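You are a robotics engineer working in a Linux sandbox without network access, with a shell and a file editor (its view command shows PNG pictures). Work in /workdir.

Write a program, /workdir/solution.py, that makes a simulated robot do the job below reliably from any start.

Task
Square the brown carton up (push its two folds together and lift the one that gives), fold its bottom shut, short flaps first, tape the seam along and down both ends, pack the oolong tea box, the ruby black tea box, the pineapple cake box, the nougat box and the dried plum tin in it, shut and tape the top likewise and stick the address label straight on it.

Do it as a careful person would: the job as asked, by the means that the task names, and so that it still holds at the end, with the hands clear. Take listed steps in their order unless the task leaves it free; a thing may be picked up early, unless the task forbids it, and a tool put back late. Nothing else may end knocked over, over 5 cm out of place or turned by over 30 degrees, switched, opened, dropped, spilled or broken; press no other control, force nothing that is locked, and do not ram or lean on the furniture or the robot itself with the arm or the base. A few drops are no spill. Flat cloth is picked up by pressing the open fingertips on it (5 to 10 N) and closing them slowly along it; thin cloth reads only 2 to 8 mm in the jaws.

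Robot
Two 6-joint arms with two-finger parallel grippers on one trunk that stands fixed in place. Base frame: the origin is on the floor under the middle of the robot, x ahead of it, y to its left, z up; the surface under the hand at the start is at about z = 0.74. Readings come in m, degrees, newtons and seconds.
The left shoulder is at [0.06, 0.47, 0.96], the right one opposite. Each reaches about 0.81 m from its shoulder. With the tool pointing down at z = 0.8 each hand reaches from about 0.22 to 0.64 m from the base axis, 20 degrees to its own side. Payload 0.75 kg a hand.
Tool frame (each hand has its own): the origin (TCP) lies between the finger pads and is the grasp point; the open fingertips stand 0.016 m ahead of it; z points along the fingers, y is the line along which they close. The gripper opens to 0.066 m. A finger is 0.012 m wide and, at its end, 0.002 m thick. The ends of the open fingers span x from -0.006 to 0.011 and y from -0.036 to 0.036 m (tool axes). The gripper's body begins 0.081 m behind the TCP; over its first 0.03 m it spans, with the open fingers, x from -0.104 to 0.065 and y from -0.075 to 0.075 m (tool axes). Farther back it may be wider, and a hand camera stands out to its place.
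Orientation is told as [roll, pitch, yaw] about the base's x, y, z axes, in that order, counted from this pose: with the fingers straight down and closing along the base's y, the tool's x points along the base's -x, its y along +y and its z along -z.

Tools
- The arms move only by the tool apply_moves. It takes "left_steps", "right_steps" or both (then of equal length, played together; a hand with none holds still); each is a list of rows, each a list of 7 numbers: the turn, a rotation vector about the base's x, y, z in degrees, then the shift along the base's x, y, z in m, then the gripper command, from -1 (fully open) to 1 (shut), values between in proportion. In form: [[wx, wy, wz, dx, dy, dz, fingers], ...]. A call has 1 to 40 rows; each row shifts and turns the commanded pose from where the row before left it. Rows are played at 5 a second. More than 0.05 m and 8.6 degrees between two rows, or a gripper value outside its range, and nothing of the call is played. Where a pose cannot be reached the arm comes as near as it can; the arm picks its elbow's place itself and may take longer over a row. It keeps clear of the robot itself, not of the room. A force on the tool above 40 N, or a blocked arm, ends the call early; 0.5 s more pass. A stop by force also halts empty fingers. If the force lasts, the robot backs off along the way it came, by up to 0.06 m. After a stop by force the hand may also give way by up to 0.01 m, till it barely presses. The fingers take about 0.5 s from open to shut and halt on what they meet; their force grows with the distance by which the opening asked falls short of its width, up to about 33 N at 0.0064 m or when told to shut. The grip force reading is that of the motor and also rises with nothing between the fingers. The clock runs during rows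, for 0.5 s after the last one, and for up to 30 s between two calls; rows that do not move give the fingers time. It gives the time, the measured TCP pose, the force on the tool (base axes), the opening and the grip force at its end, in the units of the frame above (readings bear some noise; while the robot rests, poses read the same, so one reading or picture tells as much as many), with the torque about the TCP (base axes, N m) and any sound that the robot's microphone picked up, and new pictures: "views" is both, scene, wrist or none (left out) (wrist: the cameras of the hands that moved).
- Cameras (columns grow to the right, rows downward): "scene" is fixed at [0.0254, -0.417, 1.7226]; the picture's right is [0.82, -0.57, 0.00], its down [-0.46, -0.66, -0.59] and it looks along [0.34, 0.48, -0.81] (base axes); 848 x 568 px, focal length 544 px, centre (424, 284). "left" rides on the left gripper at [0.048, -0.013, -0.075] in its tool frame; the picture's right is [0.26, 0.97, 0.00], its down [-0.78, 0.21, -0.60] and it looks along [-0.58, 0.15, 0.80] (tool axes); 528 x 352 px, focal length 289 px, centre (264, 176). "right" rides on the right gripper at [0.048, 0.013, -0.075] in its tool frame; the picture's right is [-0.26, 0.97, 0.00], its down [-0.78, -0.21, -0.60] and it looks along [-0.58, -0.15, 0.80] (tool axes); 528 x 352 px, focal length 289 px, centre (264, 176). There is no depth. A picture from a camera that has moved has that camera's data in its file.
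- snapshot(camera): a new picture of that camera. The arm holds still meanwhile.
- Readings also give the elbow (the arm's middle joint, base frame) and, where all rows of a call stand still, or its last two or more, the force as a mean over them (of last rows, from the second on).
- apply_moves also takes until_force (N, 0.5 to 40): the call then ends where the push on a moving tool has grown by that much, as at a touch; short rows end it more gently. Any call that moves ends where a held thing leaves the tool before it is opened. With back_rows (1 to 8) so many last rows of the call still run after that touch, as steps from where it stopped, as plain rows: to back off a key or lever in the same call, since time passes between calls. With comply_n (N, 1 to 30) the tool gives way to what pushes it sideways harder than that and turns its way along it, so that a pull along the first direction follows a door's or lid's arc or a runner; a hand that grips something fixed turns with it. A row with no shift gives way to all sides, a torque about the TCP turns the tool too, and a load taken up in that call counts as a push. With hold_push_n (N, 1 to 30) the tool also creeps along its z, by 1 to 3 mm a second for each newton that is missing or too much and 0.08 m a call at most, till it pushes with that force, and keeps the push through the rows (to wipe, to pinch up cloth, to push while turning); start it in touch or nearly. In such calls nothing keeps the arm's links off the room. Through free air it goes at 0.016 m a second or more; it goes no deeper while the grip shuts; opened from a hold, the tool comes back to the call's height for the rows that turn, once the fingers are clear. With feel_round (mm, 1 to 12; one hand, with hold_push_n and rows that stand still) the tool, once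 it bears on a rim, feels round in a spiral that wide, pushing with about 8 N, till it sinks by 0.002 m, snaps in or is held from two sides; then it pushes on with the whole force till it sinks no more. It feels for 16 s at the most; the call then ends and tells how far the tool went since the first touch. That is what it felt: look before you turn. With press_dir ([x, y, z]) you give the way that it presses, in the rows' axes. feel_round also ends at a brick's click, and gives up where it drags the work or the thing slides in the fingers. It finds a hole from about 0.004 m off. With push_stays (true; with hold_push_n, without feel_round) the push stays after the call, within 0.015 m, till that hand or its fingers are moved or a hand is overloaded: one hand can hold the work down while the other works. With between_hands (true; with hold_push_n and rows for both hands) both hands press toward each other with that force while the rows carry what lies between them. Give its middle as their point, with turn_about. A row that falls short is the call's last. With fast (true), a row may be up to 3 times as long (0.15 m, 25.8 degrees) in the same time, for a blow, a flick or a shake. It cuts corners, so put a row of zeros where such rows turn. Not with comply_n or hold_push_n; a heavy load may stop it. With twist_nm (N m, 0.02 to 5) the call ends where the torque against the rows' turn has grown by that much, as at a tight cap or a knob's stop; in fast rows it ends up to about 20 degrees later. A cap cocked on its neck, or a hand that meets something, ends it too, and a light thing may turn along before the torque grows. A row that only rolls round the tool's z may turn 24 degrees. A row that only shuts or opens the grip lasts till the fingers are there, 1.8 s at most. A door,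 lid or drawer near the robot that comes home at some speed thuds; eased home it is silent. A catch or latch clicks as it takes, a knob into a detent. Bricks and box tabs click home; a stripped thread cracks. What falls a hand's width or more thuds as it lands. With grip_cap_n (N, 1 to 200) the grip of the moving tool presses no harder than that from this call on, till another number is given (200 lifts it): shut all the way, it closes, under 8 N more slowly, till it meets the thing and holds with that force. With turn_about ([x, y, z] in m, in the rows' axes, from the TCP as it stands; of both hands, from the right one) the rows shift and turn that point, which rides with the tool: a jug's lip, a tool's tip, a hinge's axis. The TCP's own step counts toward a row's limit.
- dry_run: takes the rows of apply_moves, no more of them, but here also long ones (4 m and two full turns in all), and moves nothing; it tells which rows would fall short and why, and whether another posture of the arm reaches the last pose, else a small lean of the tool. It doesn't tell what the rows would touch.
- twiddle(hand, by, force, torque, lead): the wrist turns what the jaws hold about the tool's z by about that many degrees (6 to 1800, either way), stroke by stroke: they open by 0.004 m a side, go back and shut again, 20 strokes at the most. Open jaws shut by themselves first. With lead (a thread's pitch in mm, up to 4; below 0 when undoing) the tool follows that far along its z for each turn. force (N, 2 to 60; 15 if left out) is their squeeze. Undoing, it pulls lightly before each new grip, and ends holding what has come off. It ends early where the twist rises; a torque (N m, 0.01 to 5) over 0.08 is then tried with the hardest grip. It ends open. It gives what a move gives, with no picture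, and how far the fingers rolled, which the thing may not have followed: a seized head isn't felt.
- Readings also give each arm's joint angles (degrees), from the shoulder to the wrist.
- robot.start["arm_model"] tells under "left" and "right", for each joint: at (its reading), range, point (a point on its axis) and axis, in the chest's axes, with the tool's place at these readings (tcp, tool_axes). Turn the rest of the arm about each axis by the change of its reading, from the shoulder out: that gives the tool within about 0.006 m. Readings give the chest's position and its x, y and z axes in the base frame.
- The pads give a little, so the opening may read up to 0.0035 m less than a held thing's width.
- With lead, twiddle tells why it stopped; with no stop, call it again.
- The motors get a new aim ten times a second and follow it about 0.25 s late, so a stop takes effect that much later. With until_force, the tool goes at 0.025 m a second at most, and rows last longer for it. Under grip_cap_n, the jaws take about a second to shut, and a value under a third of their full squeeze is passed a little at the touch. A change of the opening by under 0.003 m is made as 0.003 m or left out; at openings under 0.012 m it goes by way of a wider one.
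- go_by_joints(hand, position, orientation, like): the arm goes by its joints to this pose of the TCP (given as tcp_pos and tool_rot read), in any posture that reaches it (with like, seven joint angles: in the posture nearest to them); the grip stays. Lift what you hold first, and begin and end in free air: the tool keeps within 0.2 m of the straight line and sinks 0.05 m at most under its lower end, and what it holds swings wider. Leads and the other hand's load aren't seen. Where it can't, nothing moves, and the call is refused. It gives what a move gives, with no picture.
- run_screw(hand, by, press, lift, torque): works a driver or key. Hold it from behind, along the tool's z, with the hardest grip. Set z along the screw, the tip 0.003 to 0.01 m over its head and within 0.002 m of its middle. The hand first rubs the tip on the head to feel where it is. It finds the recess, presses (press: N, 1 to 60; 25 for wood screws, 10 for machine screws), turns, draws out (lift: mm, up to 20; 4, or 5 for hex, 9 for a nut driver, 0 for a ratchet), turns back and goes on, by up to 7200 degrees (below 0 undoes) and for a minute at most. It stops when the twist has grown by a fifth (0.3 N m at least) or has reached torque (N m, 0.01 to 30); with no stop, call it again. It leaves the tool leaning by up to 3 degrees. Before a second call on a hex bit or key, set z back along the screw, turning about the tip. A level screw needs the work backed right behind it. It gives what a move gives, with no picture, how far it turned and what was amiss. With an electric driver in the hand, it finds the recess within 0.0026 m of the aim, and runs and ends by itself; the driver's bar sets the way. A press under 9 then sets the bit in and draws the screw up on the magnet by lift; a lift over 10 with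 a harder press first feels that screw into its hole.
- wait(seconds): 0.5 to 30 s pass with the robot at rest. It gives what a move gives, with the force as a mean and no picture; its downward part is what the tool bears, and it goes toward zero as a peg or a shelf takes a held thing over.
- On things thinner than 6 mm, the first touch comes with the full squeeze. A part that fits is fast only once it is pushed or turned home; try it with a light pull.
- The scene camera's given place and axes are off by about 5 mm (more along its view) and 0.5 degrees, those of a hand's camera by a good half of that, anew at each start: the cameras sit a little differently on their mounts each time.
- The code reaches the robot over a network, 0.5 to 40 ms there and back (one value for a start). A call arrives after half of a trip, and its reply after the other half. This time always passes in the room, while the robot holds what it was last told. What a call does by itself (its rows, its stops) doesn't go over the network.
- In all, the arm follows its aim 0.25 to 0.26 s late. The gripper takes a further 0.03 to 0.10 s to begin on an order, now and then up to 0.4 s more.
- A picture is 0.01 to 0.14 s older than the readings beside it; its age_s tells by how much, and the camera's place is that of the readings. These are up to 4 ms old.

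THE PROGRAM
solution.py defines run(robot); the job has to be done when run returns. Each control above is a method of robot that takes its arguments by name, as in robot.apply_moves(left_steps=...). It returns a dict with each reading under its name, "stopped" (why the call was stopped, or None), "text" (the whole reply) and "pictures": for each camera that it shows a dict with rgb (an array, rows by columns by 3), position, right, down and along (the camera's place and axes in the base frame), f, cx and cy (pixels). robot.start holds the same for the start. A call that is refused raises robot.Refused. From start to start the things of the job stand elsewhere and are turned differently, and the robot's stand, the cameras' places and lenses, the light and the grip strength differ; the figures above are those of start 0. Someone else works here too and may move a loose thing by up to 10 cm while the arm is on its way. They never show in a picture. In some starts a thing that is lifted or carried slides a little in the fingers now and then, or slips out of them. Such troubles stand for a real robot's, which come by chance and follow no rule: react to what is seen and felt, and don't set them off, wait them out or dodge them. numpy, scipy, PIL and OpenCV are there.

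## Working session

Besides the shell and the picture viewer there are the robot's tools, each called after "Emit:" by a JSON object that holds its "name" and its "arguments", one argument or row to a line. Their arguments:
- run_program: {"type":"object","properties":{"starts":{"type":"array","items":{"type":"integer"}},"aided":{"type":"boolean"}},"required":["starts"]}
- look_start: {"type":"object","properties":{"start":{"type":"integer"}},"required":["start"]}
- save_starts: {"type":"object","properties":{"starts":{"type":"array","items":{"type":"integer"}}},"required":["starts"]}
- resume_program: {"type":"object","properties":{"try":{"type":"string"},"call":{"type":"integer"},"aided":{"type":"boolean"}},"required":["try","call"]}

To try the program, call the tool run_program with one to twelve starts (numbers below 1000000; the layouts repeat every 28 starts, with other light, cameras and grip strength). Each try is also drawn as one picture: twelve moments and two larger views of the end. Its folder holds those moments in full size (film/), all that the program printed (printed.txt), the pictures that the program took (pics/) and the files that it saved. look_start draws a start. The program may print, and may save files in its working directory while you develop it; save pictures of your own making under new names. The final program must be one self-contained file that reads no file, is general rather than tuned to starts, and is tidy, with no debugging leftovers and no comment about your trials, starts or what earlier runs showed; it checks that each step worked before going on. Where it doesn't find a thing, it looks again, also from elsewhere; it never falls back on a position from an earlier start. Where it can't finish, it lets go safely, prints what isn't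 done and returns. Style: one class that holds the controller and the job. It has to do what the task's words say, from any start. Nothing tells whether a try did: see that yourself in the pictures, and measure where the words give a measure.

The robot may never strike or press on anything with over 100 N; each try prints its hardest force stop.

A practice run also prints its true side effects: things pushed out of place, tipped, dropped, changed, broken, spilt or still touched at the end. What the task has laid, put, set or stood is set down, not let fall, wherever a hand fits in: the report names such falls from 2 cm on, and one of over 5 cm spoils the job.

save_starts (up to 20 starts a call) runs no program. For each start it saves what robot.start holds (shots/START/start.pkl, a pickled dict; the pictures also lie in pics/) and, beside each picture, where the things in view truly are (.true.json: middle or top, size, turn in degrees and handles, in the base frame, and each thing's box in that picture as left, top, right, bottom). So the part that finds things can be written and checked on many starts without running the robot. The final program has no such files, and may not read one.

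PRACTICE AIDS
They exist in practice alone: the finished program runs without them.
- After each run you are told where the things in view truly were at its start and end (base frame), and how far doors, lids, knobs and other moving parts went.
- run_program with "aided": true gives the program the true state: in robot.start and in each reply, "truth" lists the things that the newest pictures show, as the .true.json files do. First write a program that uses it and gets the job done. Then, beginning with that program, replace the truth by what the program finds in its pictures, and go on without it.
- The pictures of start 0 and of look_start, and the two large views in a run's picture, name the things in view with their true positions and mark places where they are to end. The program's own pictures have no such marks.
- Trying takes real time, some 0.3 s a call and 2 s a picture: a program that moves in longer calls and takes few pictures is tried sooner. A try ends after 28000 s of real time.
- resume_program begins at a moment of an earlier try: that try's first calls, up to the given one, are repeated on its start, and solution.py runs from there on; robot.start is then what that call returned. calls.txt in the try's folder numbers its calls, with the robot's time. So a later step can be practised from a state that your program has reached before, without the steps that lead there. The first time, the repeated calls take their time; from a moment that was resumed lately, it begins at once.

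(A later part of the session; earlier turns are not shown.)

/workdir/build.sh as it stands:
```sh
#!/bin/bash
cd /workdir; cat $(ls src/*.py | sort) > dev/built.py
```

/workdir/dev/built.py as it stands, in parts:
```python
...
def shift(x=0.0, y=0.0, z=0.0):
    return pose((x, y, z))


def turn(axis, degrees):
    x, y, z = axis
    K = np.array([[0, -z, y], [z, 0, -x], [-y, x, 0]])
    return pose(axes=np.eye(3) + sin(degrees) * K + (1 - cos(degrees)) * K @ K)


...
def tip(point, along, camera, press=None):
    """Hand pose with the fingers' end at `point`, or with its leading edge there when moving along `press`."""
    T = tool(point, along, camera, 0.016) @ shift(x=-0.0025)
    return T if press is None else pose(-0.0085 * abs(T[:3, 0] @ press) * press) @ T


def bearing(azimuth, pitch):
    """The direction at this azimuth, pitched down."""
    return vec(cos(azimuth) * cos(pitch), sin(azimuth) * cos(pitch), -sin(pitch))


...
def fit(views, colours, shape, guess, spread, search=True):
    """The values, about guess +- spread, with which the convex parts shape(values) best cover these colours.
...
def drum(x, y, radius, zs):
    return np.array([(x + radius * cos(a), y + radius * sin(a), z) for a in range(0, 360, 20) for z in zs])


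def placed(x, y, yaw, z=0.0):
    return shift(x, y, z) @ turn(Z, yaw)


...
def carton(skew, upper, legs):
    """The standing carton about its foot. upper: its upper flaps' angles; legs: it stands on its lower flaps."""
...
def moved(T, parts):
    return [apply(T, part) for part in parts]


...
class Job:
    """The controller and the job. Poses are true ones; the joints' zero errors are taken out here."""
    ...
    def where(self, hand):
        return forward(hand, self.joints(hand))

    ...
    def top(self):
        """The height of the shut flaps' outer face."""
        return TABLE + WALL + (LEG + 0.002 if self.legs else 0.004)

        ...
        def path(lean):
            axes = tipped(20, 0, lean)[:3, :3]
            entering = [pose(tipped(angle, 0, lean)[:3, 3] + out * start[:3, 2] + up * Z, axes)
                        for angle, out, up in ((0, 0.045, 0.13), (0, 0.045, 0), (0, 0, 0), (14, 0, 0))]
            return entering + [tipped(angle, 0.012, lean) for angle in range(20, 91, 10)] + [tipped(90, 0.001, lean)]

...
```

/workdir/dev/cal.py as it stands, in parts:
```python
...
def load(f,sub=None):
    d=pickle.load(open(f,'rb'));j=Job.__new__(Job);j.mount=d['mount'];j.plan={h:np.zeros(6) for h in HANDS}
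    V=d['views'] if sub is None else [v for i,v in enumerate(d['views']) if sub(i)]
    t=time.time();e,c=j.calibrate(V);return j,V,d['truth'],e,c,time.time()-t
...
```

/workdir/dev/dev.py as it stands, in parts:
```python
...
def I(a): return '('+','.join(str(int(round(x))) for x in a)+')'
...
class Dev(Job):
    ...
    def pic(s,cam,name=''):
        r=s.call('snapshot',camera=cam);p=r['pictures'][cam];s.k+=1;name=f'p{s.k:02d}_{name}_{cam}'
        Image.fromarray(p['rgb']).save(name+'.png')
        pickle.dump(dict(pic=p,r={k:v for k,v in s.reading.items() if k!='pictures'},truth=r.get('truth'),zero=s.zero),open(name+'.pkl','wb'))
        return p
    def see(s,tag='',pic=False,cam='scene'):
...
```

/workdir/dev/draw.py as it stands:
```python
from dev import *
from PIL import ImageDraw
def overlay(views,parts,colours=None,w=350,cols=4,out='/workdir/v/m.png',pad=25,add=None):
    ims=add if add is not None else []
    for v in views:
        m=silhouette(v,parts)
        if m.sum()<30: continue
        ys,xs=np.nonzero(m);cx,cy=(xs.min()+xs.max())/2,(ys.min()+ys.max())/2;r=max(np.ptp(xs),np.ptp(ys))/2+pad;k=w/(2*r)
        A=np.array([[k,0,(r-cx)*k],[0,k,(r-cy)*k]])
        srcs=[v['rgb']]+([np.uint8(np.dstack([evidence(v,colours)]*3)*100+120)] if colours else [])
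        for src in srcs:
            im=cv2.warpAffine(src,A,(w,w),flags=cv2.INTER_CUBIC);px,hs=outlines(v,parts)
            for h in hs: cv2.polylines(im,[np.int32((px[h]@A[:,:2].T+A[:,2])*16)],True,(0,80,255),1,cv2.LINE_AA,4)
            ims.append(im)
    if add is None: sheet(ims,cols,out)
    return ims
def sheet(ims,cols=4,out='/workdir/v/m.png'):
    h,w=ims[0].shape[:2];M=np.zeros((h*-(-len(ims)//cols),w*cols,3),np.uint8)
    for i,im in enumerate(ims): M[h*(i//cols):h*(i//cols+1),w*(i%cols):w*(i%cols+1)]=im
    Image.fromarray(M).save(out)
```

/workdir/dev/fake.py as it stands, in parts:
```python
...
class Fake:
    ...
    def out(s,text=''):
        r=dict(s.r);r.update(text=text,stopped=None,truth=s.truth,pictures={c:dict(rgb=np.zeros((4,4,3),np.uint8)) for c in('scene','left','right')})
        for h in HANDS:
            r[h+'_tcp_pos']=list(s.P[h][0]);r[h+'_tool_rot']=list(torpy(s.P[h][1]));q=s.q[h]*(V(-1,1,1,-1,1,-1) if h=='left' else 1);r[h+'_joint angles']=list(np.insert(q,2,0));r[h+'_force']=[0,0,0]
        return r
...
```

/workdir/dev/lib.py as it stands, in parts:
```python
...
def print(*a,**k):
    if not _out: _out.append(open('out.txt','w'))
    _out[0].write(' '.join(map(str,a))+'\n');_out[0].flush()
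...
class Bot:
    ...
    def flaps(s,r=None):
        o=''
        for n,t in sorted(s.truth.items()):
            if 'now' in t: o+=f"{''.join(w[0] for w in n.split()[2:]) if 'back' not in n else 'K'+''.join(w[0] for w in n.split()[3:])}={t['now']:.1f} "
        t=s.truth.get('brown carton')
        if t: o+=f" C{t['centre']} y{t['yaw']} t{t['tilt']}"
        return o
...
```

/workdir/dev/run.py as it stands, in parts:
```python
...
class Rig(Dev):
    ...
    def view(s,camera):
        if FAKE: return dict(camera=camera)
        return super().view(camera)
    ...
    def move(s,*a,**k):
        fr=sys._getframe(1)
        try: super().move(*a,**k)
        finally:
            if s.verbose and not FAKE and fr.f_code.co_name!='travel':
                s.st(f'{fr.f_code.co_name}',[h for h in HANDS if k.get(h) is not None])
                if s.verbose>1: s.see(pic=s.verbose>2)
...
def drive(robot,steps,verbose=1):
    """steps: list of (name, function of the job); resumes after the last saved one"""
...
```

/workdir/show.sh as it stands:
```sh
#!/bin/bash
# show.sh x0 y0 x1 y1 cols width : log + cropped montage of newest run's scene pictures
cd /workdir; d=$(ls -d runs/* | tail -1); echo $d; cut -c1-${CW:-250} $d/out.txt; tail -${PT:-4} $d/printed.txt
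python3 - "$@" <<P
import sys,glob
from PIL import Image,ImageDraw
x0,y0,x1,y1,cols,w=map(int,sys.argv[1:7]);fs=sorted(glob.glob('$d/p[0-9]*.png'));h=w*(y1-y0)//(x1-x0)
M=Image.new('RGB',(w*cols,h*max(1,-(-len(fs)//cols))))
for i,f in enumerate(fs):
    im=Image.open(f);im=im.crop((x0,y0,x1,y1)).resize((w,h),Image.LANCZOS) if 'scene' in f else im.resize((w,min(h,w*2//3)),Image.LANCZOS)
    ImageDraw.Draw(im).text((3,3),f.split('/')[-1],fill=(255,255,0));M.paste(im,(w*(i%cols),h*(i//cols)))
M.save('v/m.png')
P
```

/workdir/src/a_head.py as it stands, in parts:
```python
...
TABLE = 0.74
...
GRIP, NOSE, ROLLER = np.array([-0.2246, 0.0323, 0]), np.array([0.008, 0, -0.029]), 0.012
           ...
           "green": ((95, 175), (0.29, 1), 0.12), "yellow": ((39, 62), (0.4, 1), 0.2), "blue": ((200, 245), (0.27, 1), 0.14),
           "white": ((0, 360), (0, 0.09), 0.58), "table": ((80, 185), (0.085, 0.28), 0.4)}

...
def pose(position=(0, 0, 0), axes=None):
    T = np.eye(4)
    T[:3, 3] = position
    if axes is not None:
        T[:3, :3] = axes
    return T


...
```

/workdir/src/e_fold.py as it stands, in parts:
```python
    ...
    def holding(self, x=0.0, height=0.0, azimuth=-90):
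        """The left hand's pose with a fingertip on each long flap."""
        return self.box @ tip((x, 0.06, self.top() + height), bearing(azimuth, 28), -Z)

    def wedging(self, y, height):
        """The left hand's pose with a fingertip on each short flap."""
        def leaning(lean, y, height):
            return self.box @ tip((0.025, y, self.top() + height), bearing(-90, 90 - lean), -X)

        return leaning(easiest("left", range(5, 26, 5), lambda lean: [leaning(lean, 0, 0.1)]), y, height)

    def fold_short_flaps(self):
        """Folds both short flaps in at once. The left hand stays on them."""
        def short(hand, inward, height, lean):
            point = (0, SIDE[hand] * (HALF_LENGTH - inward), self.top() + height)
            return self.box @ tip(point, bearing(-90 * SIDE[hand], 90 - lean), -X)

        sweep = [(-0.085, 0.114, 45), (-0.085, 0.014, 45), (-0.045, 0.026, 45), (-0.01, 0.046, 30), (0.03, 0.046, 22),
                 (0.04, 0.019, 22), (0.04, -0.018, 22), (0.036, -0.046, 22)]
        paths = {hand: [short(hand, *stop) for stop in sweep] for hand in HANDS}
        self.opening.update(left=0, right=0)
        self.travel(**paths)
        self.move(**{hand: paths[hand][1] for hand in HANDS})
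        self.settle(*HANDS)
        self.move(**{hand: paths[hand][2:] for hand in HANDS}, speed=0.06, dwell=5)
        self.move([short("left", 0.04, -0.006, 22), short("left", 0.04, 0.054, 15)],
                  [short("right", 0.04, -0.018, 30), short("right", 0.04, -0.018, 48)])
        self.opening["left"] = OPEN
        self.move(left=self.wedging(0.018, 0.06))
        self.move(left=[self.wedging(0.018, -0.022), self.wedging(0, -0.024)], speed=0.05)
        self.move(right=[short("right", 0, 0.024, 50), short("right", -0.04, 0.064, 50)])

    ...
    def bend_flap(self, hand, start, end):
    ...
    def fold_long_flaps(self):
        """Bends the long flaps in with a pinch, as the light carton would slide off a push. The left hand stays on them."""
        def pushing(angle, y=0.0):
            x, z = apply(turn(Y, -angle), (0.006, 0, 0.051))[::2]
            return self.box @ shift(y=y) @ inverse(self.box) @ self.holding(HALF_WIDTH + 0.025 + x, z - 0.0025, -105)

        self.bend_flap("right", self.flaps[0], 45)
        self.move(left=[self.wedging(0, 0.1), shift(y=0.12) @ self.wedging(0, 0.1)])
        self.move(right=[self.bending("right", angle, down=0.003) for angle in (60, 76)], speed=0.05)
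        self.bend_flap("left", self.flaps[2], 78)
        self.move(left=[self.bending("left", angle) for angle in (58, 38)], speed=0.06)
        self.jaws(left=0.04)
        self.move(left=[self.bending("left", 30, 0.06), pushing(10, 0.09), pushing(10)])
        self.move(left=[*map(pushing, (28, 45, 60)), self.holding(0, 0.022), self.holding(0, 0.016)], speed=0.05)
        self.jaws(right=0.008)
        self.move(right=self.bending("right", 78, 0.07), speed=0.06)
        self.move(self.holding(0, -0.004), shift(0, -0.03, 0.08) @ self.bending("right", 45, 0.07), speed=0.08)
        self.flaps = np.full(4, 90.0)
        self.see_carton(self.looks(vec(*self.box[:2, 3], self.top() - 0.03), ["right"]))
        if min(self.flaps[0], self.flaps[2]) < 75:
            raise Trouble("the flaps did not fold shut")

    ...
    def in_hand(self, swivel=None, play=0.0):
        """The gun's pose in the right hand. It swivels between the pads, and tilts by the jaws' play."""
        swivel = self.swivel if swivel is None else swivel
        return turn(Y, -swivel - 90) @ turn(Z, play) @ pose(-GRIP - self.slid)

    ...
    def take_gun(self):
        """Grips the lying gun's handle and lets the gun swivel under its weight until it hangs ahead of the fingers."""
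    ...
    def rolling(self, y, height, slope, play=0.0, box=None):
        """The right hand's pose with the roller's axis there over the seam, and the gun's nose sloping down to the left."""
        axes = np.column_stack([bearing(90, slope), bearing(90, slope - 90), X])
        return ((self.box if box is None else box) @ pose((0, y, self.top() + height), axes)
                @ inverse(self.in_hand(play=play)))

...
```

Emit:
{"name": "resume_program", "arguments": {
  "try": "066_start0",
  "call": 110,
  "aided": true
}}

```text
start 0: the program ran to its end; ended at 240 s after 67 calls; force stops 0; side effects: parcel back bottom is still touched; parcel gun is still touched; parcel front bottom is still touched; picture: runs/069_start0/film.png
truly, at the start (base frame, m): brown carton middle [0.47, 0.155, 0.742], turned -90.0 degrees; oolong tea box middle [0.555, 0.452, 0.766], turned -92.0 degrees; brown carton inside top [0.425, 0.155, 0.818], turned -90.0 degrees; ruby black tea box middle [0.551, 0.358, 0.766], turned -92.0 degrees; pineapple cake box middle [0.442, 0.456, 0.764], turned -92.0 degrees; nougat box middle [0.438, 0.362, 0.764], turned -92.0 degrees; dried plum tin middle [0.343, 0.413, 0.766], turned -92.0 degrees; address label middle [0.419, -0.387, 0.815], turned -91.0 degrees; label feeder middle [0.445, -0.388, 0.777], turned -91.0 degrees; white parts board middle [0.455, 0.409, 0.743], turned -92.0 degrees; brown carton left bottom flap middle [0.385, 0.19, 0.748], turned to 0.0 degrees (shut 90.0, open 0.0); brown carton front bottom flap middle [0.381, 0.155, 0.742], turned to 0.0 degrees (shut 90.0, open 0.0); brown carton left wall middle [0.47, 0.19, 0.748], turned to 2.0 degrees (shut 90.0, open 0.0); red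 tape gun middle [0.492, -0.218, 0.769], turned 3.0 degrees; brown carton left top flap middle [0.555, 0.19, 0.748], turned to 0.0 degrees (shut 90.0, open 0.0); brown carton front top flap middle [0.559, 0.155, 0.742], turned to 0.0 degrees (shut 90.0, open 0.0)
truly, at the end (base frame, m): brown carton middle [0.3, 0.014, 0.866], turned -82.0 degrees; oolong tea box middle [0.555, 0.452, 0.766], turned -92.0 degrees; brown carton inside top [0.376, 0.025, 0.911], turned -82.0 degrees; ruby black tea box middle [0.551, 0.358, 0.766], turned -92.0 degrees; pineapple cake box middle [0.442, 0.456, 0.764], turned -92.0 degrees; nougat box middle [0.438, 0.362, 0.764], turned -92.0 degrees; dried plum tin middle [0.343, 0.413, 0.766], turned -92.0 degrees; address label middle [0.419, -0.387, 0.815], turned -91.0 degrees; brown carton left bottom flap middle [0.368, 0.101, 0.913], turned to 89.4 degrees (shut 90.0, open 0.0); brown carton back bottom flap middle [0.414, 0.036, 0.923], turned to 80.2 degrees (shut 90.0, open 0.0); brown carton left wall middle [0.361, 0.139, 0.866], turned to 92.4 degrees (shut 90.0, open 0.0); brown carton front bottom flap middle [0.338, 0.019, 0.92], turned to 85.0 degrees (shut 90.0, open 0.0); brown carton back wall middle [0.451, 0.041, 0.866], turned to 87.6 degrees (shut 90.0, open 0.0); red tape gun middle [0.577, -0.224, 0.96], turned -1.0 degrees; brown carton right bottom flap middle [0.384, -0.045, 0.913], turned to 89.6 degrees (shut 90.0, open 0.0); brown carton left top flap middle [0.361, 0.138, 0.781], turned to 1.2 degrees (shut 90.0, open 0.0)
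truly, parts that move: brown carton left bottom flap turns from 90 (shut) to 0 (open) degrees: 0 at the start, -1 to 133.8 on the way, 89.4 at the end; brown carton front bottom flap turns from 90 (shut) to 0 (open) degrees: 0 at the start, -0.9 to 85 on the way, 85 at the end; brown carton left wall turns from 90 (shut) to 0 (open) degrees: 2 at the start, 2 to 92.5 on the way, 92.4 at the end; brown carton left top flap turns from 90 (shut) to 0 (open) degrees: 0 at the start, 0 to 1.2 on the way, 1.2 at the end; brown carton front top flap turns from 90 (shut) to 0 (open) degrees: 0 at the start, 0 to 0 on the way, 0 at the end; brown carton right bottom flap turns from 90 (shut) to 0 (open) degrees: 0 at the start, 0 to 132.9 on the way, 89.6 at the end; brown carton back bottom flap turns from 90 (shut) to 0 (open) degrees: -1.2 at the start, -2.5 to 80.2 on the way, 80.2 at the end; brown carton right wall turns from 90 (shut) to 0 (open) degrees: 90.4 at the start, 86.9 to 92.5 on the way, 92.4 at the end
```

```bash
cd /workdir && ./show.sh 200 100 700 480 3 460 | tail -n +12
```

```text
       carton(309,20,866,-85,90) rbf=72 
SAVED short call 125
[127] 176s bend_flap r:(318,-75,974) e(0,0,2) r(1,0,1) F(-3,-3,1) w46 
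[130] 180s bend_flap r:(363,-73,969) e(4,0,16) r(3,-5,0) F(-4,-5,14) w8 
       carton(324,17,866,-80,91) Ktf=15 Kw=93 fbf=19 lw=87 rw=87 
[132] 183s fold_long_flaps l:(420,147,1032) e(1,-3,-1) r(0,0,0) F(6,-4,1) w66 
       rbf=74 
[134] 185s fold_long_flaps r:(380,-71,970) e(6,2,44) r(7,-10,-1) F(-8,-6,27) w19 
       carton(325,12,872,-74,94) Kbf=-2 fbf=22 rtf=-3 
[137] 190s bend_flap l:(460,118,970) e(-2,-5,-2) r(1,1,0) F(-5,3,0) w45 
       carton(322,10,866,-73,92) fbf=30 rbf=79 
[140] 196s bend_flap l:(407,111,938) e(-3,-9,14) r(-3,2,0) F(1,-8,19) w5 
       carton(309,19,868,-84,91) Kbf=66 Kw=88 fbf=73 lbf=93 lw=92 rbf=89 rtf=-1 rw=92 
[142] 198s fold_long_flaps l:(424,111,961) e(-6,-10,1) r(0,0,-1) F(-2,-6,0) w3 
       Kbf=38 
[145] 207s fold_long_flaps l:(487,98,974) e(-2,-2,-3) r(0,1,-1) F(-6,3,-1) w40 
       carton(308,17,867,-83,90) Kbf=34 lbf=88 
[147] 210s fold_long_flaps l:(394,93,952) e(5,-3,8) r(-2,0,0) F(7,0,9) w39 
       carton(304,17,866,-83,90) Kbf=64 
[150] 214s fold_long_flaps r:(373,-144,929) e(-4,-1,1) r(1,0,0) F(4,2,-4) w9 
       carton(302,15,866,-83,90) 
[152] 216s fold_long_flaps 
       carton(300,15,866,-82,90) Kbf=79 Ktf=7 fbf=84 
   fit1 card n2 (377,23,7,96,90,94,87,90) q0.66 sd(0,1,0,0,12,3,5,12)
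SAVED folded call 157
   fit2 red n2 (405,-244,2) q0.51 sd(1,0,0)
[163] 226s take_gun r:(401,-242,826) e(-4,2,-3) r(0,0,0) F(0,1,2) w66 
   fit3 red n2 (402,-243,2) q0.69 sd(0,0,0)
[169] 231s take_gun r:(400,-246,768) e(-2,-3,-1) r(0,0,0) F(2,1,2) w66 
[171] 236s take_gun r:(536,-244,946) e(0,-6,-6) r(-1,1,0) F(-5,-2,-4) w22 
[172] 238s take_gun r:(538,-244,1061) e(3,-5,-12) r(-1,1,0) F(1,1,-7) w22 
   fit4 red n2 (-21,-1,-25,-10) q0.34 sd(0,0,0,0)
   fit5 red n2 (-13,-1,-37,-14) q0.35 sd(1,0,0,1)
   fit6 red n2 (-28,0,-2,-7) q0.36 sd(1,0,3,1)
   fit7 red n2 (-20,2,-34,-14) q0.36 sd(1,0,0,0)
FAILED gun Trouble('the tape gun in the hand is not to be seen') line [995, 967, 706]
```

```bash
cd /workdir && head -12 runs/069_start0/out.txt | cut -c1-200; cat > dev/vf.py <<'E'
"""vf.py run fitnumbers... [e] : overlays of saved fits"""
import sys,glob;sys.path.insert(0,'/workdir/dev')
from draw import *
d=glob.glob(f'/workdir/runs/{sys.argv[1]}*')[0];ims=[];ev='e' in sys.argv
for n in [a for a in sys.argv[2:] if a.isdigit()]:
    f=pickle.load(open(f'{d}/fit{int(n):03d}.pkl','rb'));overlay(f['views'],f['parts'],f['colours'] if ev else None,add=ims,w=int(os.environ.get('W',330)),pad=int(os.environ.get('PAD',25)))
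sheet(ims,int(os.environ.get('C',4)))
E
python3 dev/vf.py 069 4 1 e
```

```text
[112] 157s fold_short_flaps l:(381,232,946) e(-5,2,3) r(0,0,1) F(1,0,2) w0 r:(405,-183,946) e(2,0,3) r(0,0,0) F(1,1,2) w0 
       carton(310,20,866,-87,90) 
[116] 164s fold_short_flaps l:(392,98,893) e(1,-6,6) r(-1,-1,0) F(2,-4,10) w0 r:(397,-53,891) e(-1,3,3) r(0,-1,0) F(1,2,10) w0 
       carton(312,20,866,-87,90) lbf=134 rbf=133 
[118] 166s fold_short_flaps 
       carton(310,22,866,-86,90) lbf=72 rbf=108 
[120] 167s fold_short_flaps l:(419,46,989) e(0,-2,-4) r(0,0,0) F(-5,6,-3) w66 
[122] 170s fold_short_flaps l:(418,28,908) e(-1,-2,-2) r(0,-1,0) F(-5,4,1) w66 
       lbf=109 
[124] 172s fold_short_flaps r:(400,-138,991) e(-1,0,-1) r(0,0,0) F(3,2,-2) w0 
       carton(309,20,866,-85,90) rbf=72 
SAVED short call 125
```

View /workdir/v/m.png

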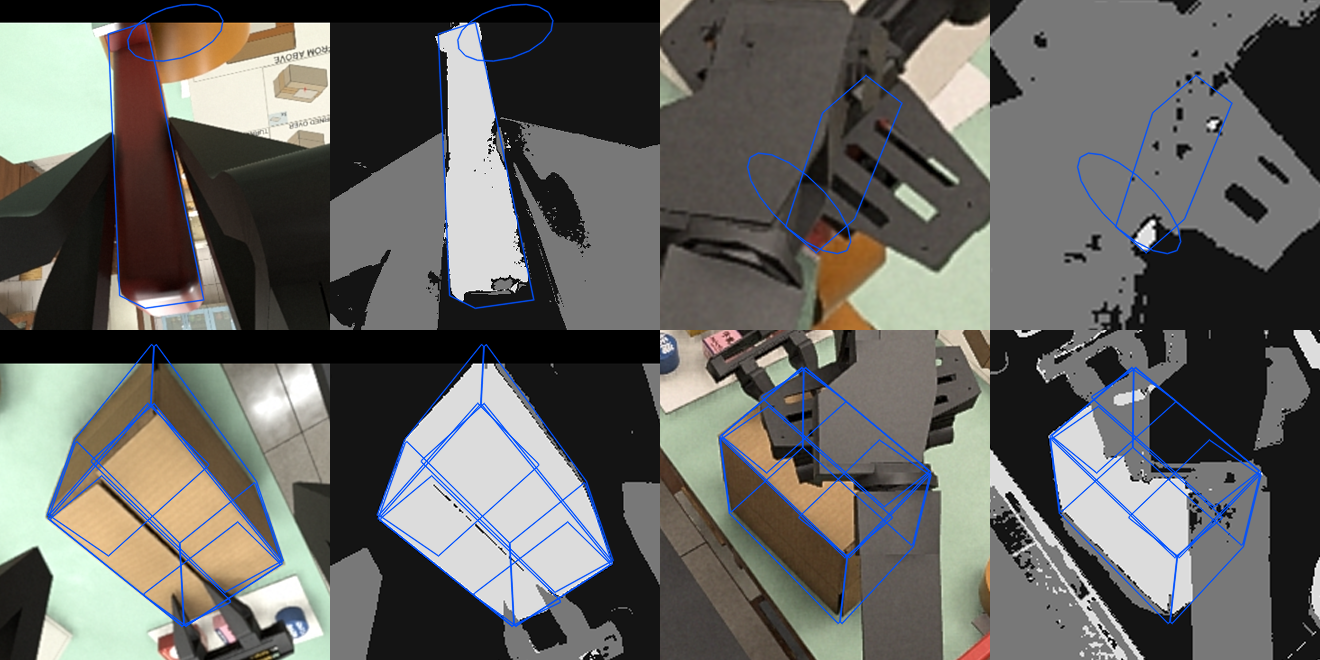

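```bash
cd /workdir && python3 - <<'E'
s=open('src/e_fold.py').read()
old=s[s.index("    def wedging("):s.index("    def fold_short_flaps")]
new='''    def wedging(self, x=0.0, y=0.0, z=0.0):
        """The left hand's pose, or so far from it, with a fingertip on the right short flap and a finger's back on the left one."""
        return self.box @ shift(0.04 + x, y - 0.017, self.top() - 0.032 + z) @ turn(Y, -12) @ tip((0, 0, 0), bearing(-90, 65), -X)

'''
s=s.replace(old,new)
s=s.replace('''        self.move(left=self.wedging(0.018, 0.06))
        self.move(left=[self.wedging(0.018, -0.022), self.wedging(0, -0.024)], speed=0.05)
''','''        self.move(left=self.wedging(y=0.015, z=0.075))
        self.move(left=[self.wedging(y=0.015, z=0.03), self.wedging()], speed=0.05)
''')
s=s.replace('''        self.bend_flap("right", self.flaps[0], 45)
        self.move(left=[self.wedging(0, 0.1), shift(y=0.12) @ self.wedging(0, 0.1)])
''','''        self.bend_flap("right", self.flaps[0], 36)
        self.move(left=[self.wedging(0.015, 0.005, 0.03), self.wedging(0.01, 0.04, 0.12), self.wedging(0.01, 0.16, 0.12)])
''')
s=s.replace("self.move(self.holding(0, -0.004), shift","self.move(self.holding(0, -0.008), shift")
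open('src/e_fold.py','w').write(s)
E
./build.sh && python3 dev/sim.py 0 1 3 5 6
cat > solution.py <<'E'
import sys; sys.path.insert(0,'/workdir/dev')
from run import *
def run(robot):
    def gun(b):
        b.gun_home=placed(.634,-.268,3,.769)
        b.see_gun_in_hand=lambda:None
        b.take_gun();del b.see_gun_in_hand
        b.gin=b.in_hand();b.armed=1;b.B=b.box;b.see()
    def pics(b):
        for P in (b.rolling(-.2,.06,70),b.rolling(-.1,.05,50),b.rolling(.005,.04,50)):
            b.move(right=P);b.see();V=[b.view(c) for c in('scene','left')];pickle.dump(dict(views=V,T=b.where('right'),gin=b.gin),open(f'g{b.n}.pkl','wb'));b.pic('scene');b.pic('left')
    drive(robot,[('square',0),('short',Job.fold_short_flaps),('folded',Job.fold_long_flaps),('gun',gun),('pics',pics)],dict(short=2,folded=2,gun=1))
E
```

```text
0 (0.47, 0.155, 0) 314s 111 calls {} [] 0 swings []
1 (0.42, 0.205, 0) 320s 115 calls {} [] 0 swings []
3 (0.52, 0.155, 0) 319s 112 calls {'strip:1044r': (3, '(58,34,34,-21,96,53)')} [] 2 swings ['swing l stand_up', 'swing l looks']
5 (0.42, 0.055, 1) 314s 111 calls {} [] 0 swings []
6 (0.47, 0.005, 0) 312s 111 calls {} [] 0 swings []
```

Emit:
{"name": "resume_program", "arguments": {
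  "try": "066_start0",
  "call": 110,
  "aided": true
}}

```text
start 0: the program ran to its end; ended at 248 s after 85 calls; force stops 0; side effects: parcel back bottom is still touched; parcel front bottom is still touched; parcel gun is still touched; picture: runs/070_start0/film.png
truly, at the start (base frame, m): brown carton middle [0.47, 0.155, 0.742], turned -90.0 degrees; oolong tea box middle [0.555, 0.452, 0.766], turned -92.0 degrees; brown carton inside top [0.425, 0.155, 0.818], turned -90.0 degrees; ruby black tea box middle [0.551, 0.358, 0.766], turned -92.0 degrees; pineapple cake box middle [0.442, 0.456, 0.764], turned -92.0 degrees; nougat box middle [0.438, 0.362, 0.764], turned -92.0 degrees; dried plum tin middle [0.343, 0.413, 0.766], turned -92.0 degrees; address label middle [0.419, -0.387, 0.815], turned -91.0 degrees; label feeder middle [0.445, -0.388, 0.777], turned -91.0 degrees; white parts board middle [0.455, 0.409, 0.743], turned -92.0 degrees; brown carton left bottom flap middle [0.385, 0.19, 0.748], turned to 0.0 degrees (shut 90.0, open 0.0); brown carton front bottom flap middle [0.381, 0.155, 0.742], turned to 0.0 degrees (shut 90.0, open 0.0); brown carton left wall middle [0.47, 0.19, 0.748], turned to 2.0 degrees (shut 90.0, open 0.0); red tape gun middle [0.492, -0.218, 0.769], turned 3.0 degrees; brown carton left top flap middle [0.555, 0.19, 0.748], turned to 0.0 degrees (shut 90.0, open 0.0); brown carton front top flap middle [0.559, 0.155, 0.742], turned to 0.0 degrees (shut 90.0, open 0.0)
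truly, at the end (base frame, m): brown carton middle [0.31, 0.016, 0.866], turned -86.0 degrees; oolong tea box middle [0.555, 0.452, 0.766], turned -92.0 degrees; brown carton inside top [0.387, 0.021, 0.911], turned -86.0 degrees; ruby black tea box middle [0.551, 0.358, 0.766], turned -92.0 degrees; pineapple cake box middle [0.442, 0.456, 0.764], turned -92.0 degrees; nougat box middle [0.438, 0.362, 0.764], turned -92.0 degrees; dried plum tin middle [0.343, 0.413, 0.766], turned -92.0 degrees; address label middle [0.419, -0.387, 0.815], turned -91.0 degrees; brown carton left bottom flap middle [0.382, 0.096, 0.913], turned to 90.0 degrees (shut 90.0, open 0.0); brown carton left wall middle [0.379, 0.134, 0.866], turned to 91.2 degrees (shut 90.0, open 0.0); brown carton back bottom flap middle [0.425, 0.027, 0.917], turned to 90.3 degrees (shut 90.0, open 0.0); brown carton front bottom flap middle [0.348, 0.018, 0.917], turned to 90.3 degrees (shut 90.0, open 0.0); brown carton back wall middle [0.463, 0.03, 0.866], turned to 88.8 degrees (shut 90.0, open 0.0); red tape gun middle [0.387, -0.014, 1.073], turned 105.0 degrees; brown carton right bottom flap middle [0.391, -0.051, 0.913], turned to 90.0 degrees (shut 90.0, open 0.0); brown carton front top flap middle [0.311, 0.016, 0.778], turned to 1.4 degrees (shut 90.0, open 0.0)
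truly, parts that move: brown carton left bottom flap turns from 90 (shut) to 0 (open) degrees: 0 at the start, -1 to 134.2 on the way, 90 at the end; brown carton front bottom flap turns from 90 (shut) to 0 (open) degrees: 0 at the start, -1 to 90.3 on the way, 90.3 at the end; brown carton left wall turns from 90 (shut) to 0 (open) degrees: 2 at the start, 2 to 91.2 on the way, 91.2 at the end; brown carton left top flap turns from 90 (shut) to 0 (open) degrees: 0 at the start, 0 to 0 on the way, 0 at the end; brown carton front top flap turns from 90 (shut) to 0 (open) degrees: 0 at the start, 0 to 1.4 on the way, 1.4 at the end; brown carton right bottom flap turns from 90 (shut) to 0 (open) degrees: 0 at the start, 0 to 134 on the way, 90 at the end; brown carton back bottom flap turns from 90 (shut) to 0 (open) degrees: -1.2 at the start, -1.4 to 90.3 on the way, 90.3 at the end; brown carton right wall turns from 90 (shut) to 0 (open) degrees: 90.4 at the start, 89 to 91.2 on the way, 91.2 at the end
```

```bash
cd /workdir && ./show.sh 280 130 700 410 2 560 | tail -n +7
```

```text
       carton(311,20,866,-87,90) lbf=72 rbf=107 
[120] 167s fold_short_flaps l:(433,30,974) e(2,-1,-2) r(1,-1,0) F(-4,6,-1) w66 
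[122] 170s fold_short_flaps l:(434,14,902) e(2,-2,0) r(0,-1,0) F(-4,3,2) w66 
       lbf=108 
[124] 172s fold_short_flaps r:(401,-138,993) e(-1,1,0) r(0,0,0) F(5,3,-1) w0 
       carton(311,18,866,-86,90) rbf=103 
SAVED short call 125
[127] 176s bend_flap r:(318,-75,975) e(0,1,3) r(1,0,1) F(-3,-3,1) w46 
[130] 180s bend_flap r:(352,-71,964) e(0,3,6) r(2,-1,1) F(-4,-1,6) w2 
       fbf=34 
[132] 184s fold_long_flaps l:(439,175,1022) e(4,-1,1) r(0,-1,0) F(5,-3,0) w66 
       lbf=86 rbf=84 
[134] 186s fold_long_flaps r:(374,-72,933) e(0,1,6) r(2,-1,-1) F(-3,-2,6) w2 
       fbf=73 lbf=89 rbf=88 
[137] 191s bend_flap l:(461,119,971) e(-1,-3,-1) r(1,0,-1) F(-5,2,1) w45 
[140] 197s bend_flap l:(412,118,930) e(2,-2,6) r(-2,1,0) F(2,3,9) w3 
       Kbf=74 
[142] 199s fold_long_flaps l:(431,118,960) e(0,-3,0) r(0,0,0) F(-2,-1,-1) w2 
       Kbf=38 
[145] 207s fold_long_flaps l:(488,100,974) e(-1,-1,-3) r(0,1,-1) F(-6,3,0) w41 
[147] 211s fold_long_flaps l:(392,93,953) e(3,-3,9) r(-2,0,-1) F(4,0,10) w41 
       carton(309,18,866,-86,90) Kbf=68 
[150] 214s fold_long_flaps r:(373,-144,929) e(-4,-1,2) r(1,0,0) F(4,3,-3) w9 
       carton(309,15,866,-86,90) 
[152] 216s fold_long_flaps 
       Kbf=90 fbf=90 
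   fit1 card n2 (388,18,3,94,90,92,95,90) q0.62 sd(0,1,0,1,12,3,3,12)
       rbf=90 
SAVED folded call 157
   fit2 red n2 (405,-244,2) q0.50 sd(1,0,0)
   fit3 red n2 (405,-244,2) q0.50 sd(1,0,0)
   fit4 red n4 (405,-243,2) q0.60 sd(0,0,0)
[167] 229s take_gun r:(403,-245,826) e(-2,-2,-3) r(-1,0,0) F(1,0,2) w66 
   fit5 red n2 (402,-243,2) q0.70 sd(0,0,0)
[172] 232s take_gun r:(400,-244,771) e(-2,0,2) r(0,0,0) F(1,0,2) w66 
[174] 238s take_gun r:(535,-242,948) e(-1,-3,-5) r(-1,0,0) F(-5,-3,-3) w22 
[175] 239s take_gun r:(537,-242,1063) e(2,-3,-10) r(-1,1,0) F(1,0,-8) w22 
[176] 242s take_gun r:(539,-241,1061) e(3,-2,-11) r(-1,1,-1) F(6,4,-3) w22 
       GUN (264,-307,849) phi=93 bank=29 skew=1 | b=-28 p=-0.5 in(108,-31,225)
SAVED gun call 177
       GUN (-19,-200,949) phi=72 bank=-7 skew=-4 | b=-34 p=-0.9 in(130,-35,215)
       GUN (-21,-93,937) phi=53 bank=-6 skew=-6 | b=-34 p=-1.4 in(131,-36,215)
       GUN (-19,15,931) phi=52 bank=-5 skew=-5 | b=-34 p=-0.9 in(131,-34,214)
SAVED pics call 195
```

View /workdir/v/m.png

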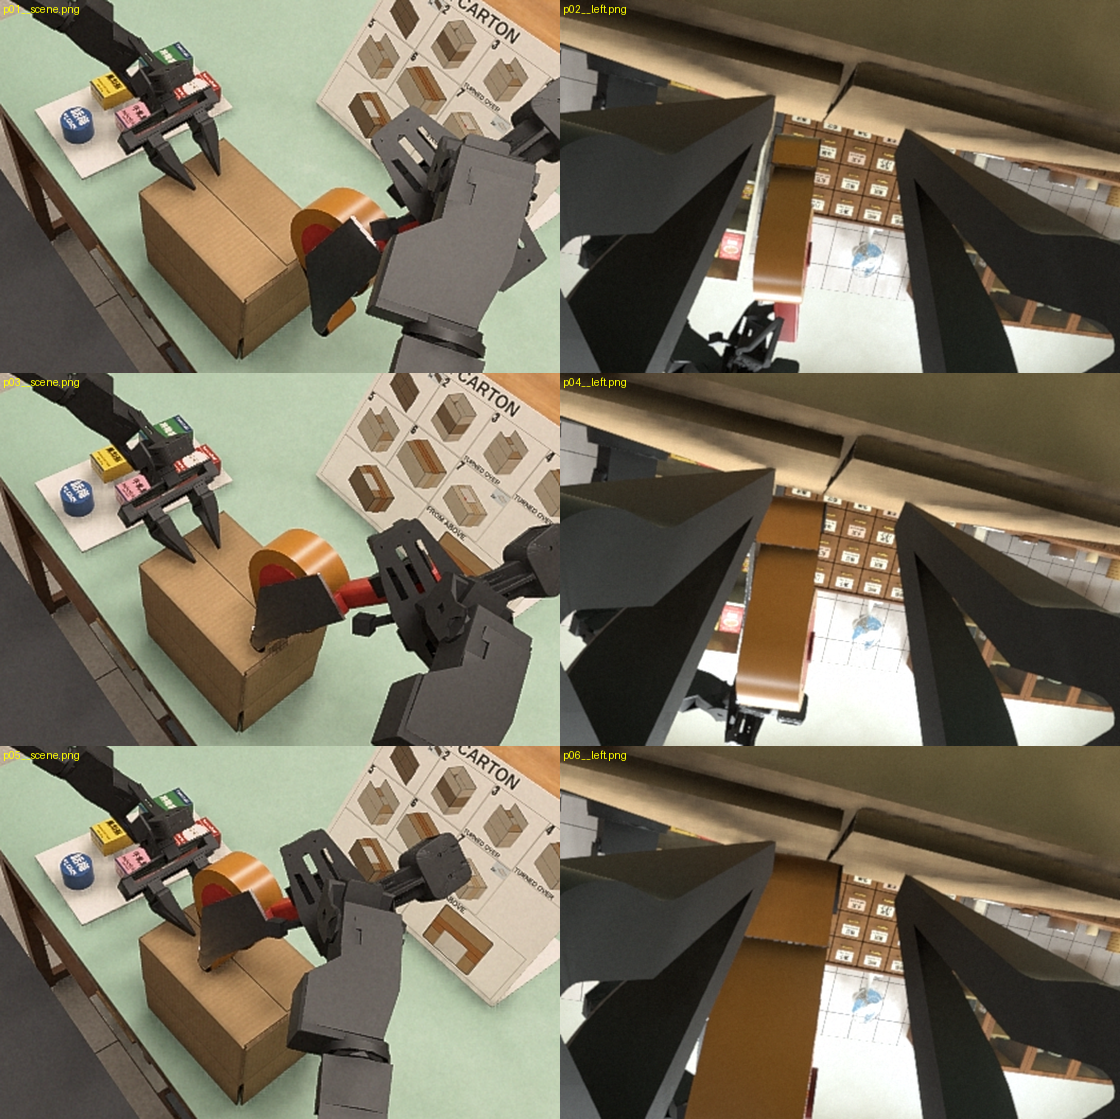

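```bash
cd /workdir && python3 - <<'E'
s=open('src/a_head.py').read()
s=s.replace('''"white": ((0, 360)''','''"amber": ((16, 43), (0.68, 1), 0.2), "white": ((0, 360)''')
open('src/a_head.py','w').write(s)
E
./build.sh; cat > /tmp/t4.py <<'E'
import sys,glob;sys.path.insert(0,'/workdir/dev')
from draw import *
f=pickle.load(open('/workdir/runs/070_start0/fit004.pkl','rb'));g=pickle.load(open('/workdir/runs/070_start0/fit005.pkl','rb'))
def G(T,R,a,b,x=-.103,y=.0605): return gun(T)+moved(T,[drum(x,y,R,(a,b))])
sh=lambda p:G(placed(*p[:3],TABLE+.029)@pose(-GRIP),*p[3:])
p,q,sd=fit(f['views'],['red','amber'],sh,(*f['p'],.055,-.024,.024,-.103,.0605),(.005,.005,3,.01,.005,.005,.003,.003),search=False);print(p,q,sd)
ims=overlay(f['views'][:2],sh(p),['red','amber'],add=[],w=300)
for n in sorted(glob.glob('/workdir/runs/070_start0/g1*.pkl')):
    d=pickle.load(open(n,'rb'));gi=d['gin']
    s2=lambda v:G(d['T']@turn(Y,-v[0]-90)@turn(Z,v[1])@pose(-GRIP-(v[2],0,v[3])),*p[3:])
    for V in (d['views'],d['views'][:1]):
        v,q,sd=fit(V,['red','amber'],s2,(-26,0,0,0),(15,5,.006,.003));P=turn(Y,-v[0]-90)@turn(Z,v[1])@pose(-GRIP-(v[2],0,v[3]))
        print(v,round(q,2),sd,I(P[:3,3]*1000),I(gi[:3,3]*1000))
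        if len(V)==2: overlay(V,s2(v),['red','amber'],add=ims,w=300)
sheet(ims,4)
E
python3 /tmp/t4.py
```

```text
[ 0.4056 -0.2432  2.3923  0.0368 -0.0235  0.0245 -0.1017  0.0603] 0.5384615384615384 [0.0007 0.0002 0.2681 0.0007 0.0036 0.0022 0.0018 0.0009]
[-30.5503   2.2882  -0.0023   0.0002] 0.16 [1.3363 0.6866 0.0042 0.0029] (116,-23,196) (130,-35,215)
[-37.2418   3.333   -0.0004   0.0002] 0.24 [2.4621 0.5443 0.0058 0.003 ] (137,-19,180) (130,-35,215)
[-33.0706  -1.0727   0.0028   0.0008] 0.16 [1.187  2.132  0.0027 0.0025] (121,-36,185) (131,-36,215)
[-38.0517   7.0752  -0.0037   0.001 ] 0.3 [1.5796 0.8717 0.0034 0.0024] (143,-4,181) (131,-36,215)
[-33.7947  -1.6574   0.0008  -0.0001] 0.15 [1.2508 1.293  0.0047 0.0029] (124,-39,185) (131,-34,214)
[-36.3045   6.0126  -0.0007   0.0001] 0.36 [1.8031 0.6837 0.0043 0.0026] (135,-9,183) (131,-34,214)
```

View /workdir/v/m.png

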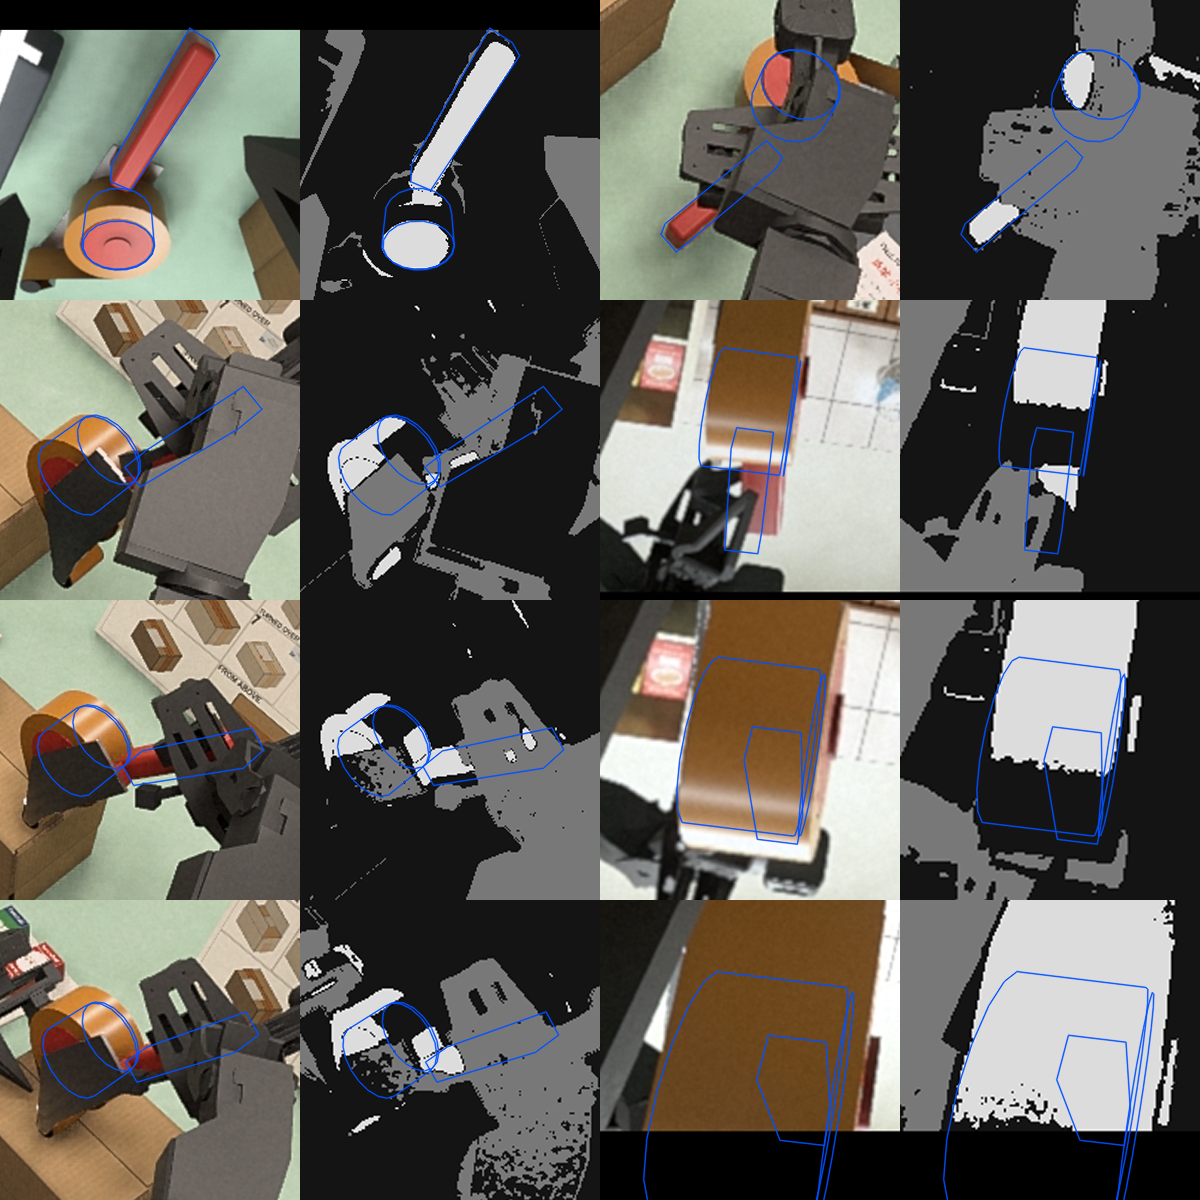

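```bash
cd /workdir && sed -i 's/"amber": ((16, 43), (0.68, 1), 0.2)/"amber": ((13, 43), (0.2, 1), 0.14)/' src/a_head.py && ./build.sh; cat > /tmp/t4.py <<'E'
import sys,glob;sys.path.insert(0,'/workdir/dev')
from draw import *
f=pickle.load(open('/workdir/runs/070_start0/fit004.pkl','rb'));g=pickle.load(open('/workdir/runs/070_start0/fit005.pkl','rb'))
def G(T,R,a,b,x=-.103,y=.0605): return gun(T)+moved(T,[drum(x,y,R,(a,b))])
sh=lambda p:G(placed(*p[:3],TABLE+.029)@pose(-GRIP),*p[3:])
V=f['views']+g['views']
p,q,sd=fit(V,['red','amber'],sh,(*f['p'],.055,-.024,.024,-.103,.0605),(.005,.005,3,.004,.005,.005,.003,.003),search=False);print(p,q,sd)
ims=overlay([V[0],V[2]],sh(p),['red','amber'],add=[],w=300)
box=moved(placed(.388,.018,3,TABLE),carton(90,[90]*4,True))
for n in sorted(glob.glob('/workdir/runs/070_start0/g1*.pkl')):
    d=pickle.load(open(n,'rb'));gi=d['gin']
    s2=lambda v:G(d['T']@turn(Y,-v[0]-90)@turn(Z,v[1])@pose(-GRIP-(v[2],0,v[3])),*p[3:])
    for V in (d['views'],d['views'][:1]):
        v,q,sd=fit(V,['red','amber'],lambda v:s2(v)+box,(-30,0,-.02,0),(10,3,.012,.003));P=turn(Y,-v[0]-90)@turn(Z,v[1])@pose(-GRIP-(v[2],0,v[3]))
        print(v,round(q,2),sd,I(P[:3,3]*1000),I(gi[:3,3]*1000))
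        if len(V)==2: overlay(V,s2(v),['red','amber'],add=ims,w=300)
sheet(ims,4)
E
python3 /tmp/t4.py
```

```text
[ 0.4071 -0.2436  2.7161  0.0545 -0.0241  0.023  -0.1013  0.0599] 0.5246800731261426 [0.0008 0.0001 0.2612 0.0005 0.0017 0.0009 0.0014 0.0007]
[-29.4092  -2.196   -0.0129  -0.0005] 0.36 [0.9928 0.459  0.0022 0.0027] (116,-41,206) (130,-35,215)
[-27.2167  -1.9669  -0.0184  -0.0003] 0.56 [3.333  0.5598 0.0093 0.0029] (110,-41,215) (130,-35,215)
[-29.9239  -2.5172  -0.0348  -0.0005] 0.3 [0.7653 0.3922 0.0034 0.0024] (128,-44,224) (131,-36,215)
[-28.7369  -0.9448  -0.0163  -0.0004] 0.51 [1.0902 0.5269 0.004  0.0028] (115,-36,211) (131,-36,215)
[-30.0929  -0.6195  -0.0253  -0.0003] 0.3 [0.797  0.5248 0.0014 0.0026] (125,-35,216) (131,-34,214)
[-30.6606  -0.4863  -0.0111  -0.0006] 0.6 [1.7983 0.4894 0.0065 0.0029] (120,-34,203) (131,-34,214)
```

View /workdir/v/m.png

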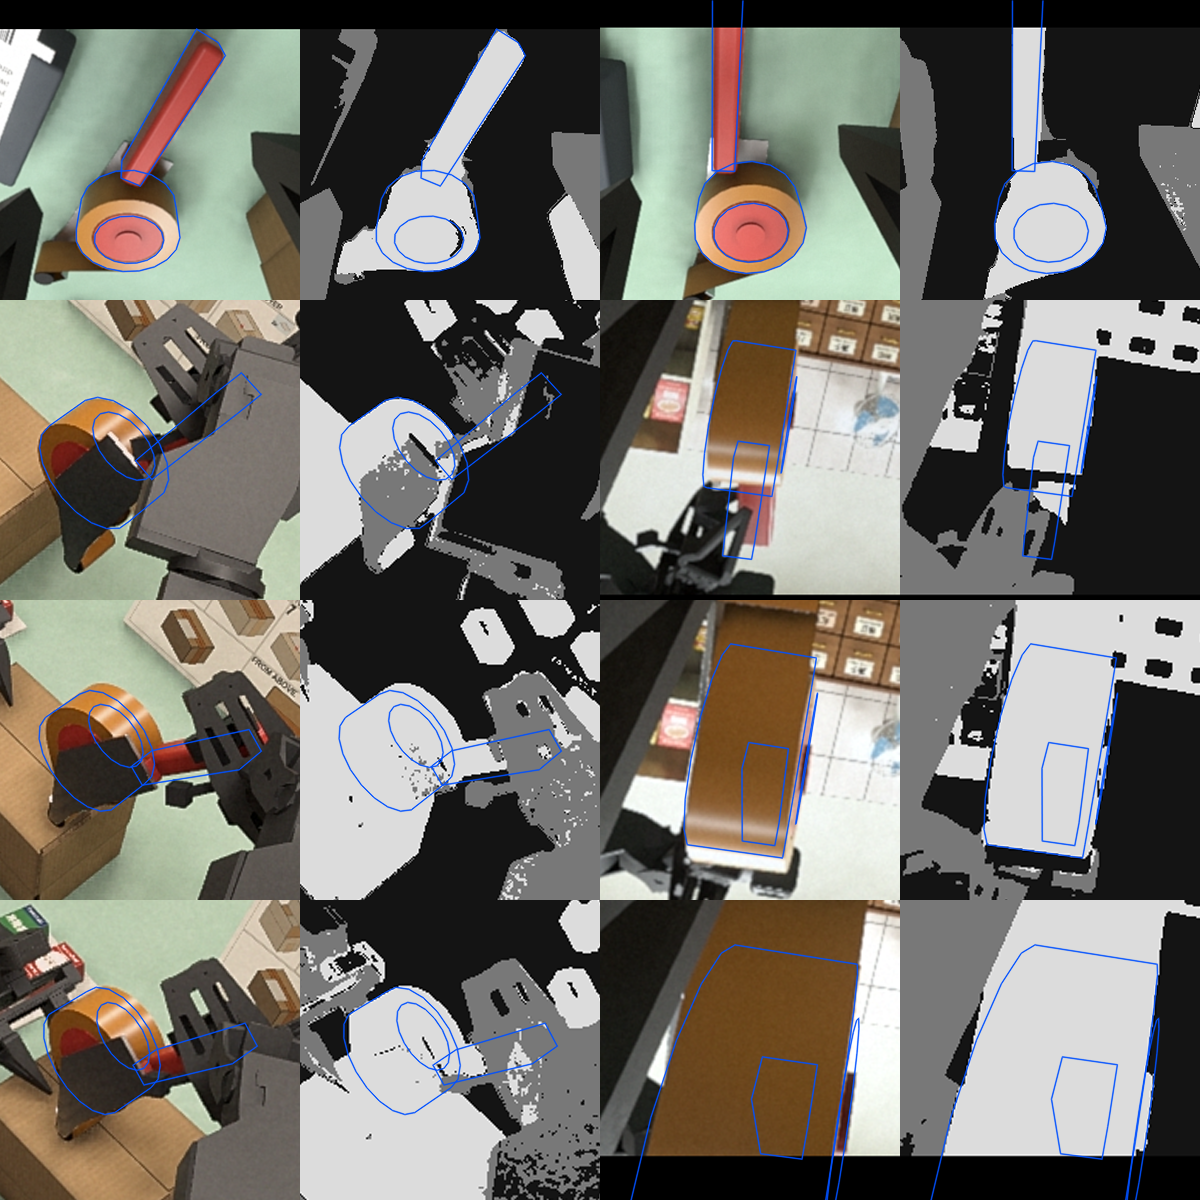

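```bash
cd /workdir && python3 - <<'E'
s=open('solution.py').read()
s=s.replace("for P in (b.rolling(-.2,.06,70),b.rolling(-.1,.05,50),b.rolling(.005,.04,50)):","for P in (b.rolling(-.22,.06,50),b.rolling(-.2,.05,40),b.rolling(-.15,.06,45),b.rolling(-.12,.05,35)):")
s=s.replace("for c in('scene','left')","for c in('scene','left','right')").replace(";b.pic('scene');b.pic('left')","")
open('solution.py','w').write(s)
E
```

```text
(no output)
```

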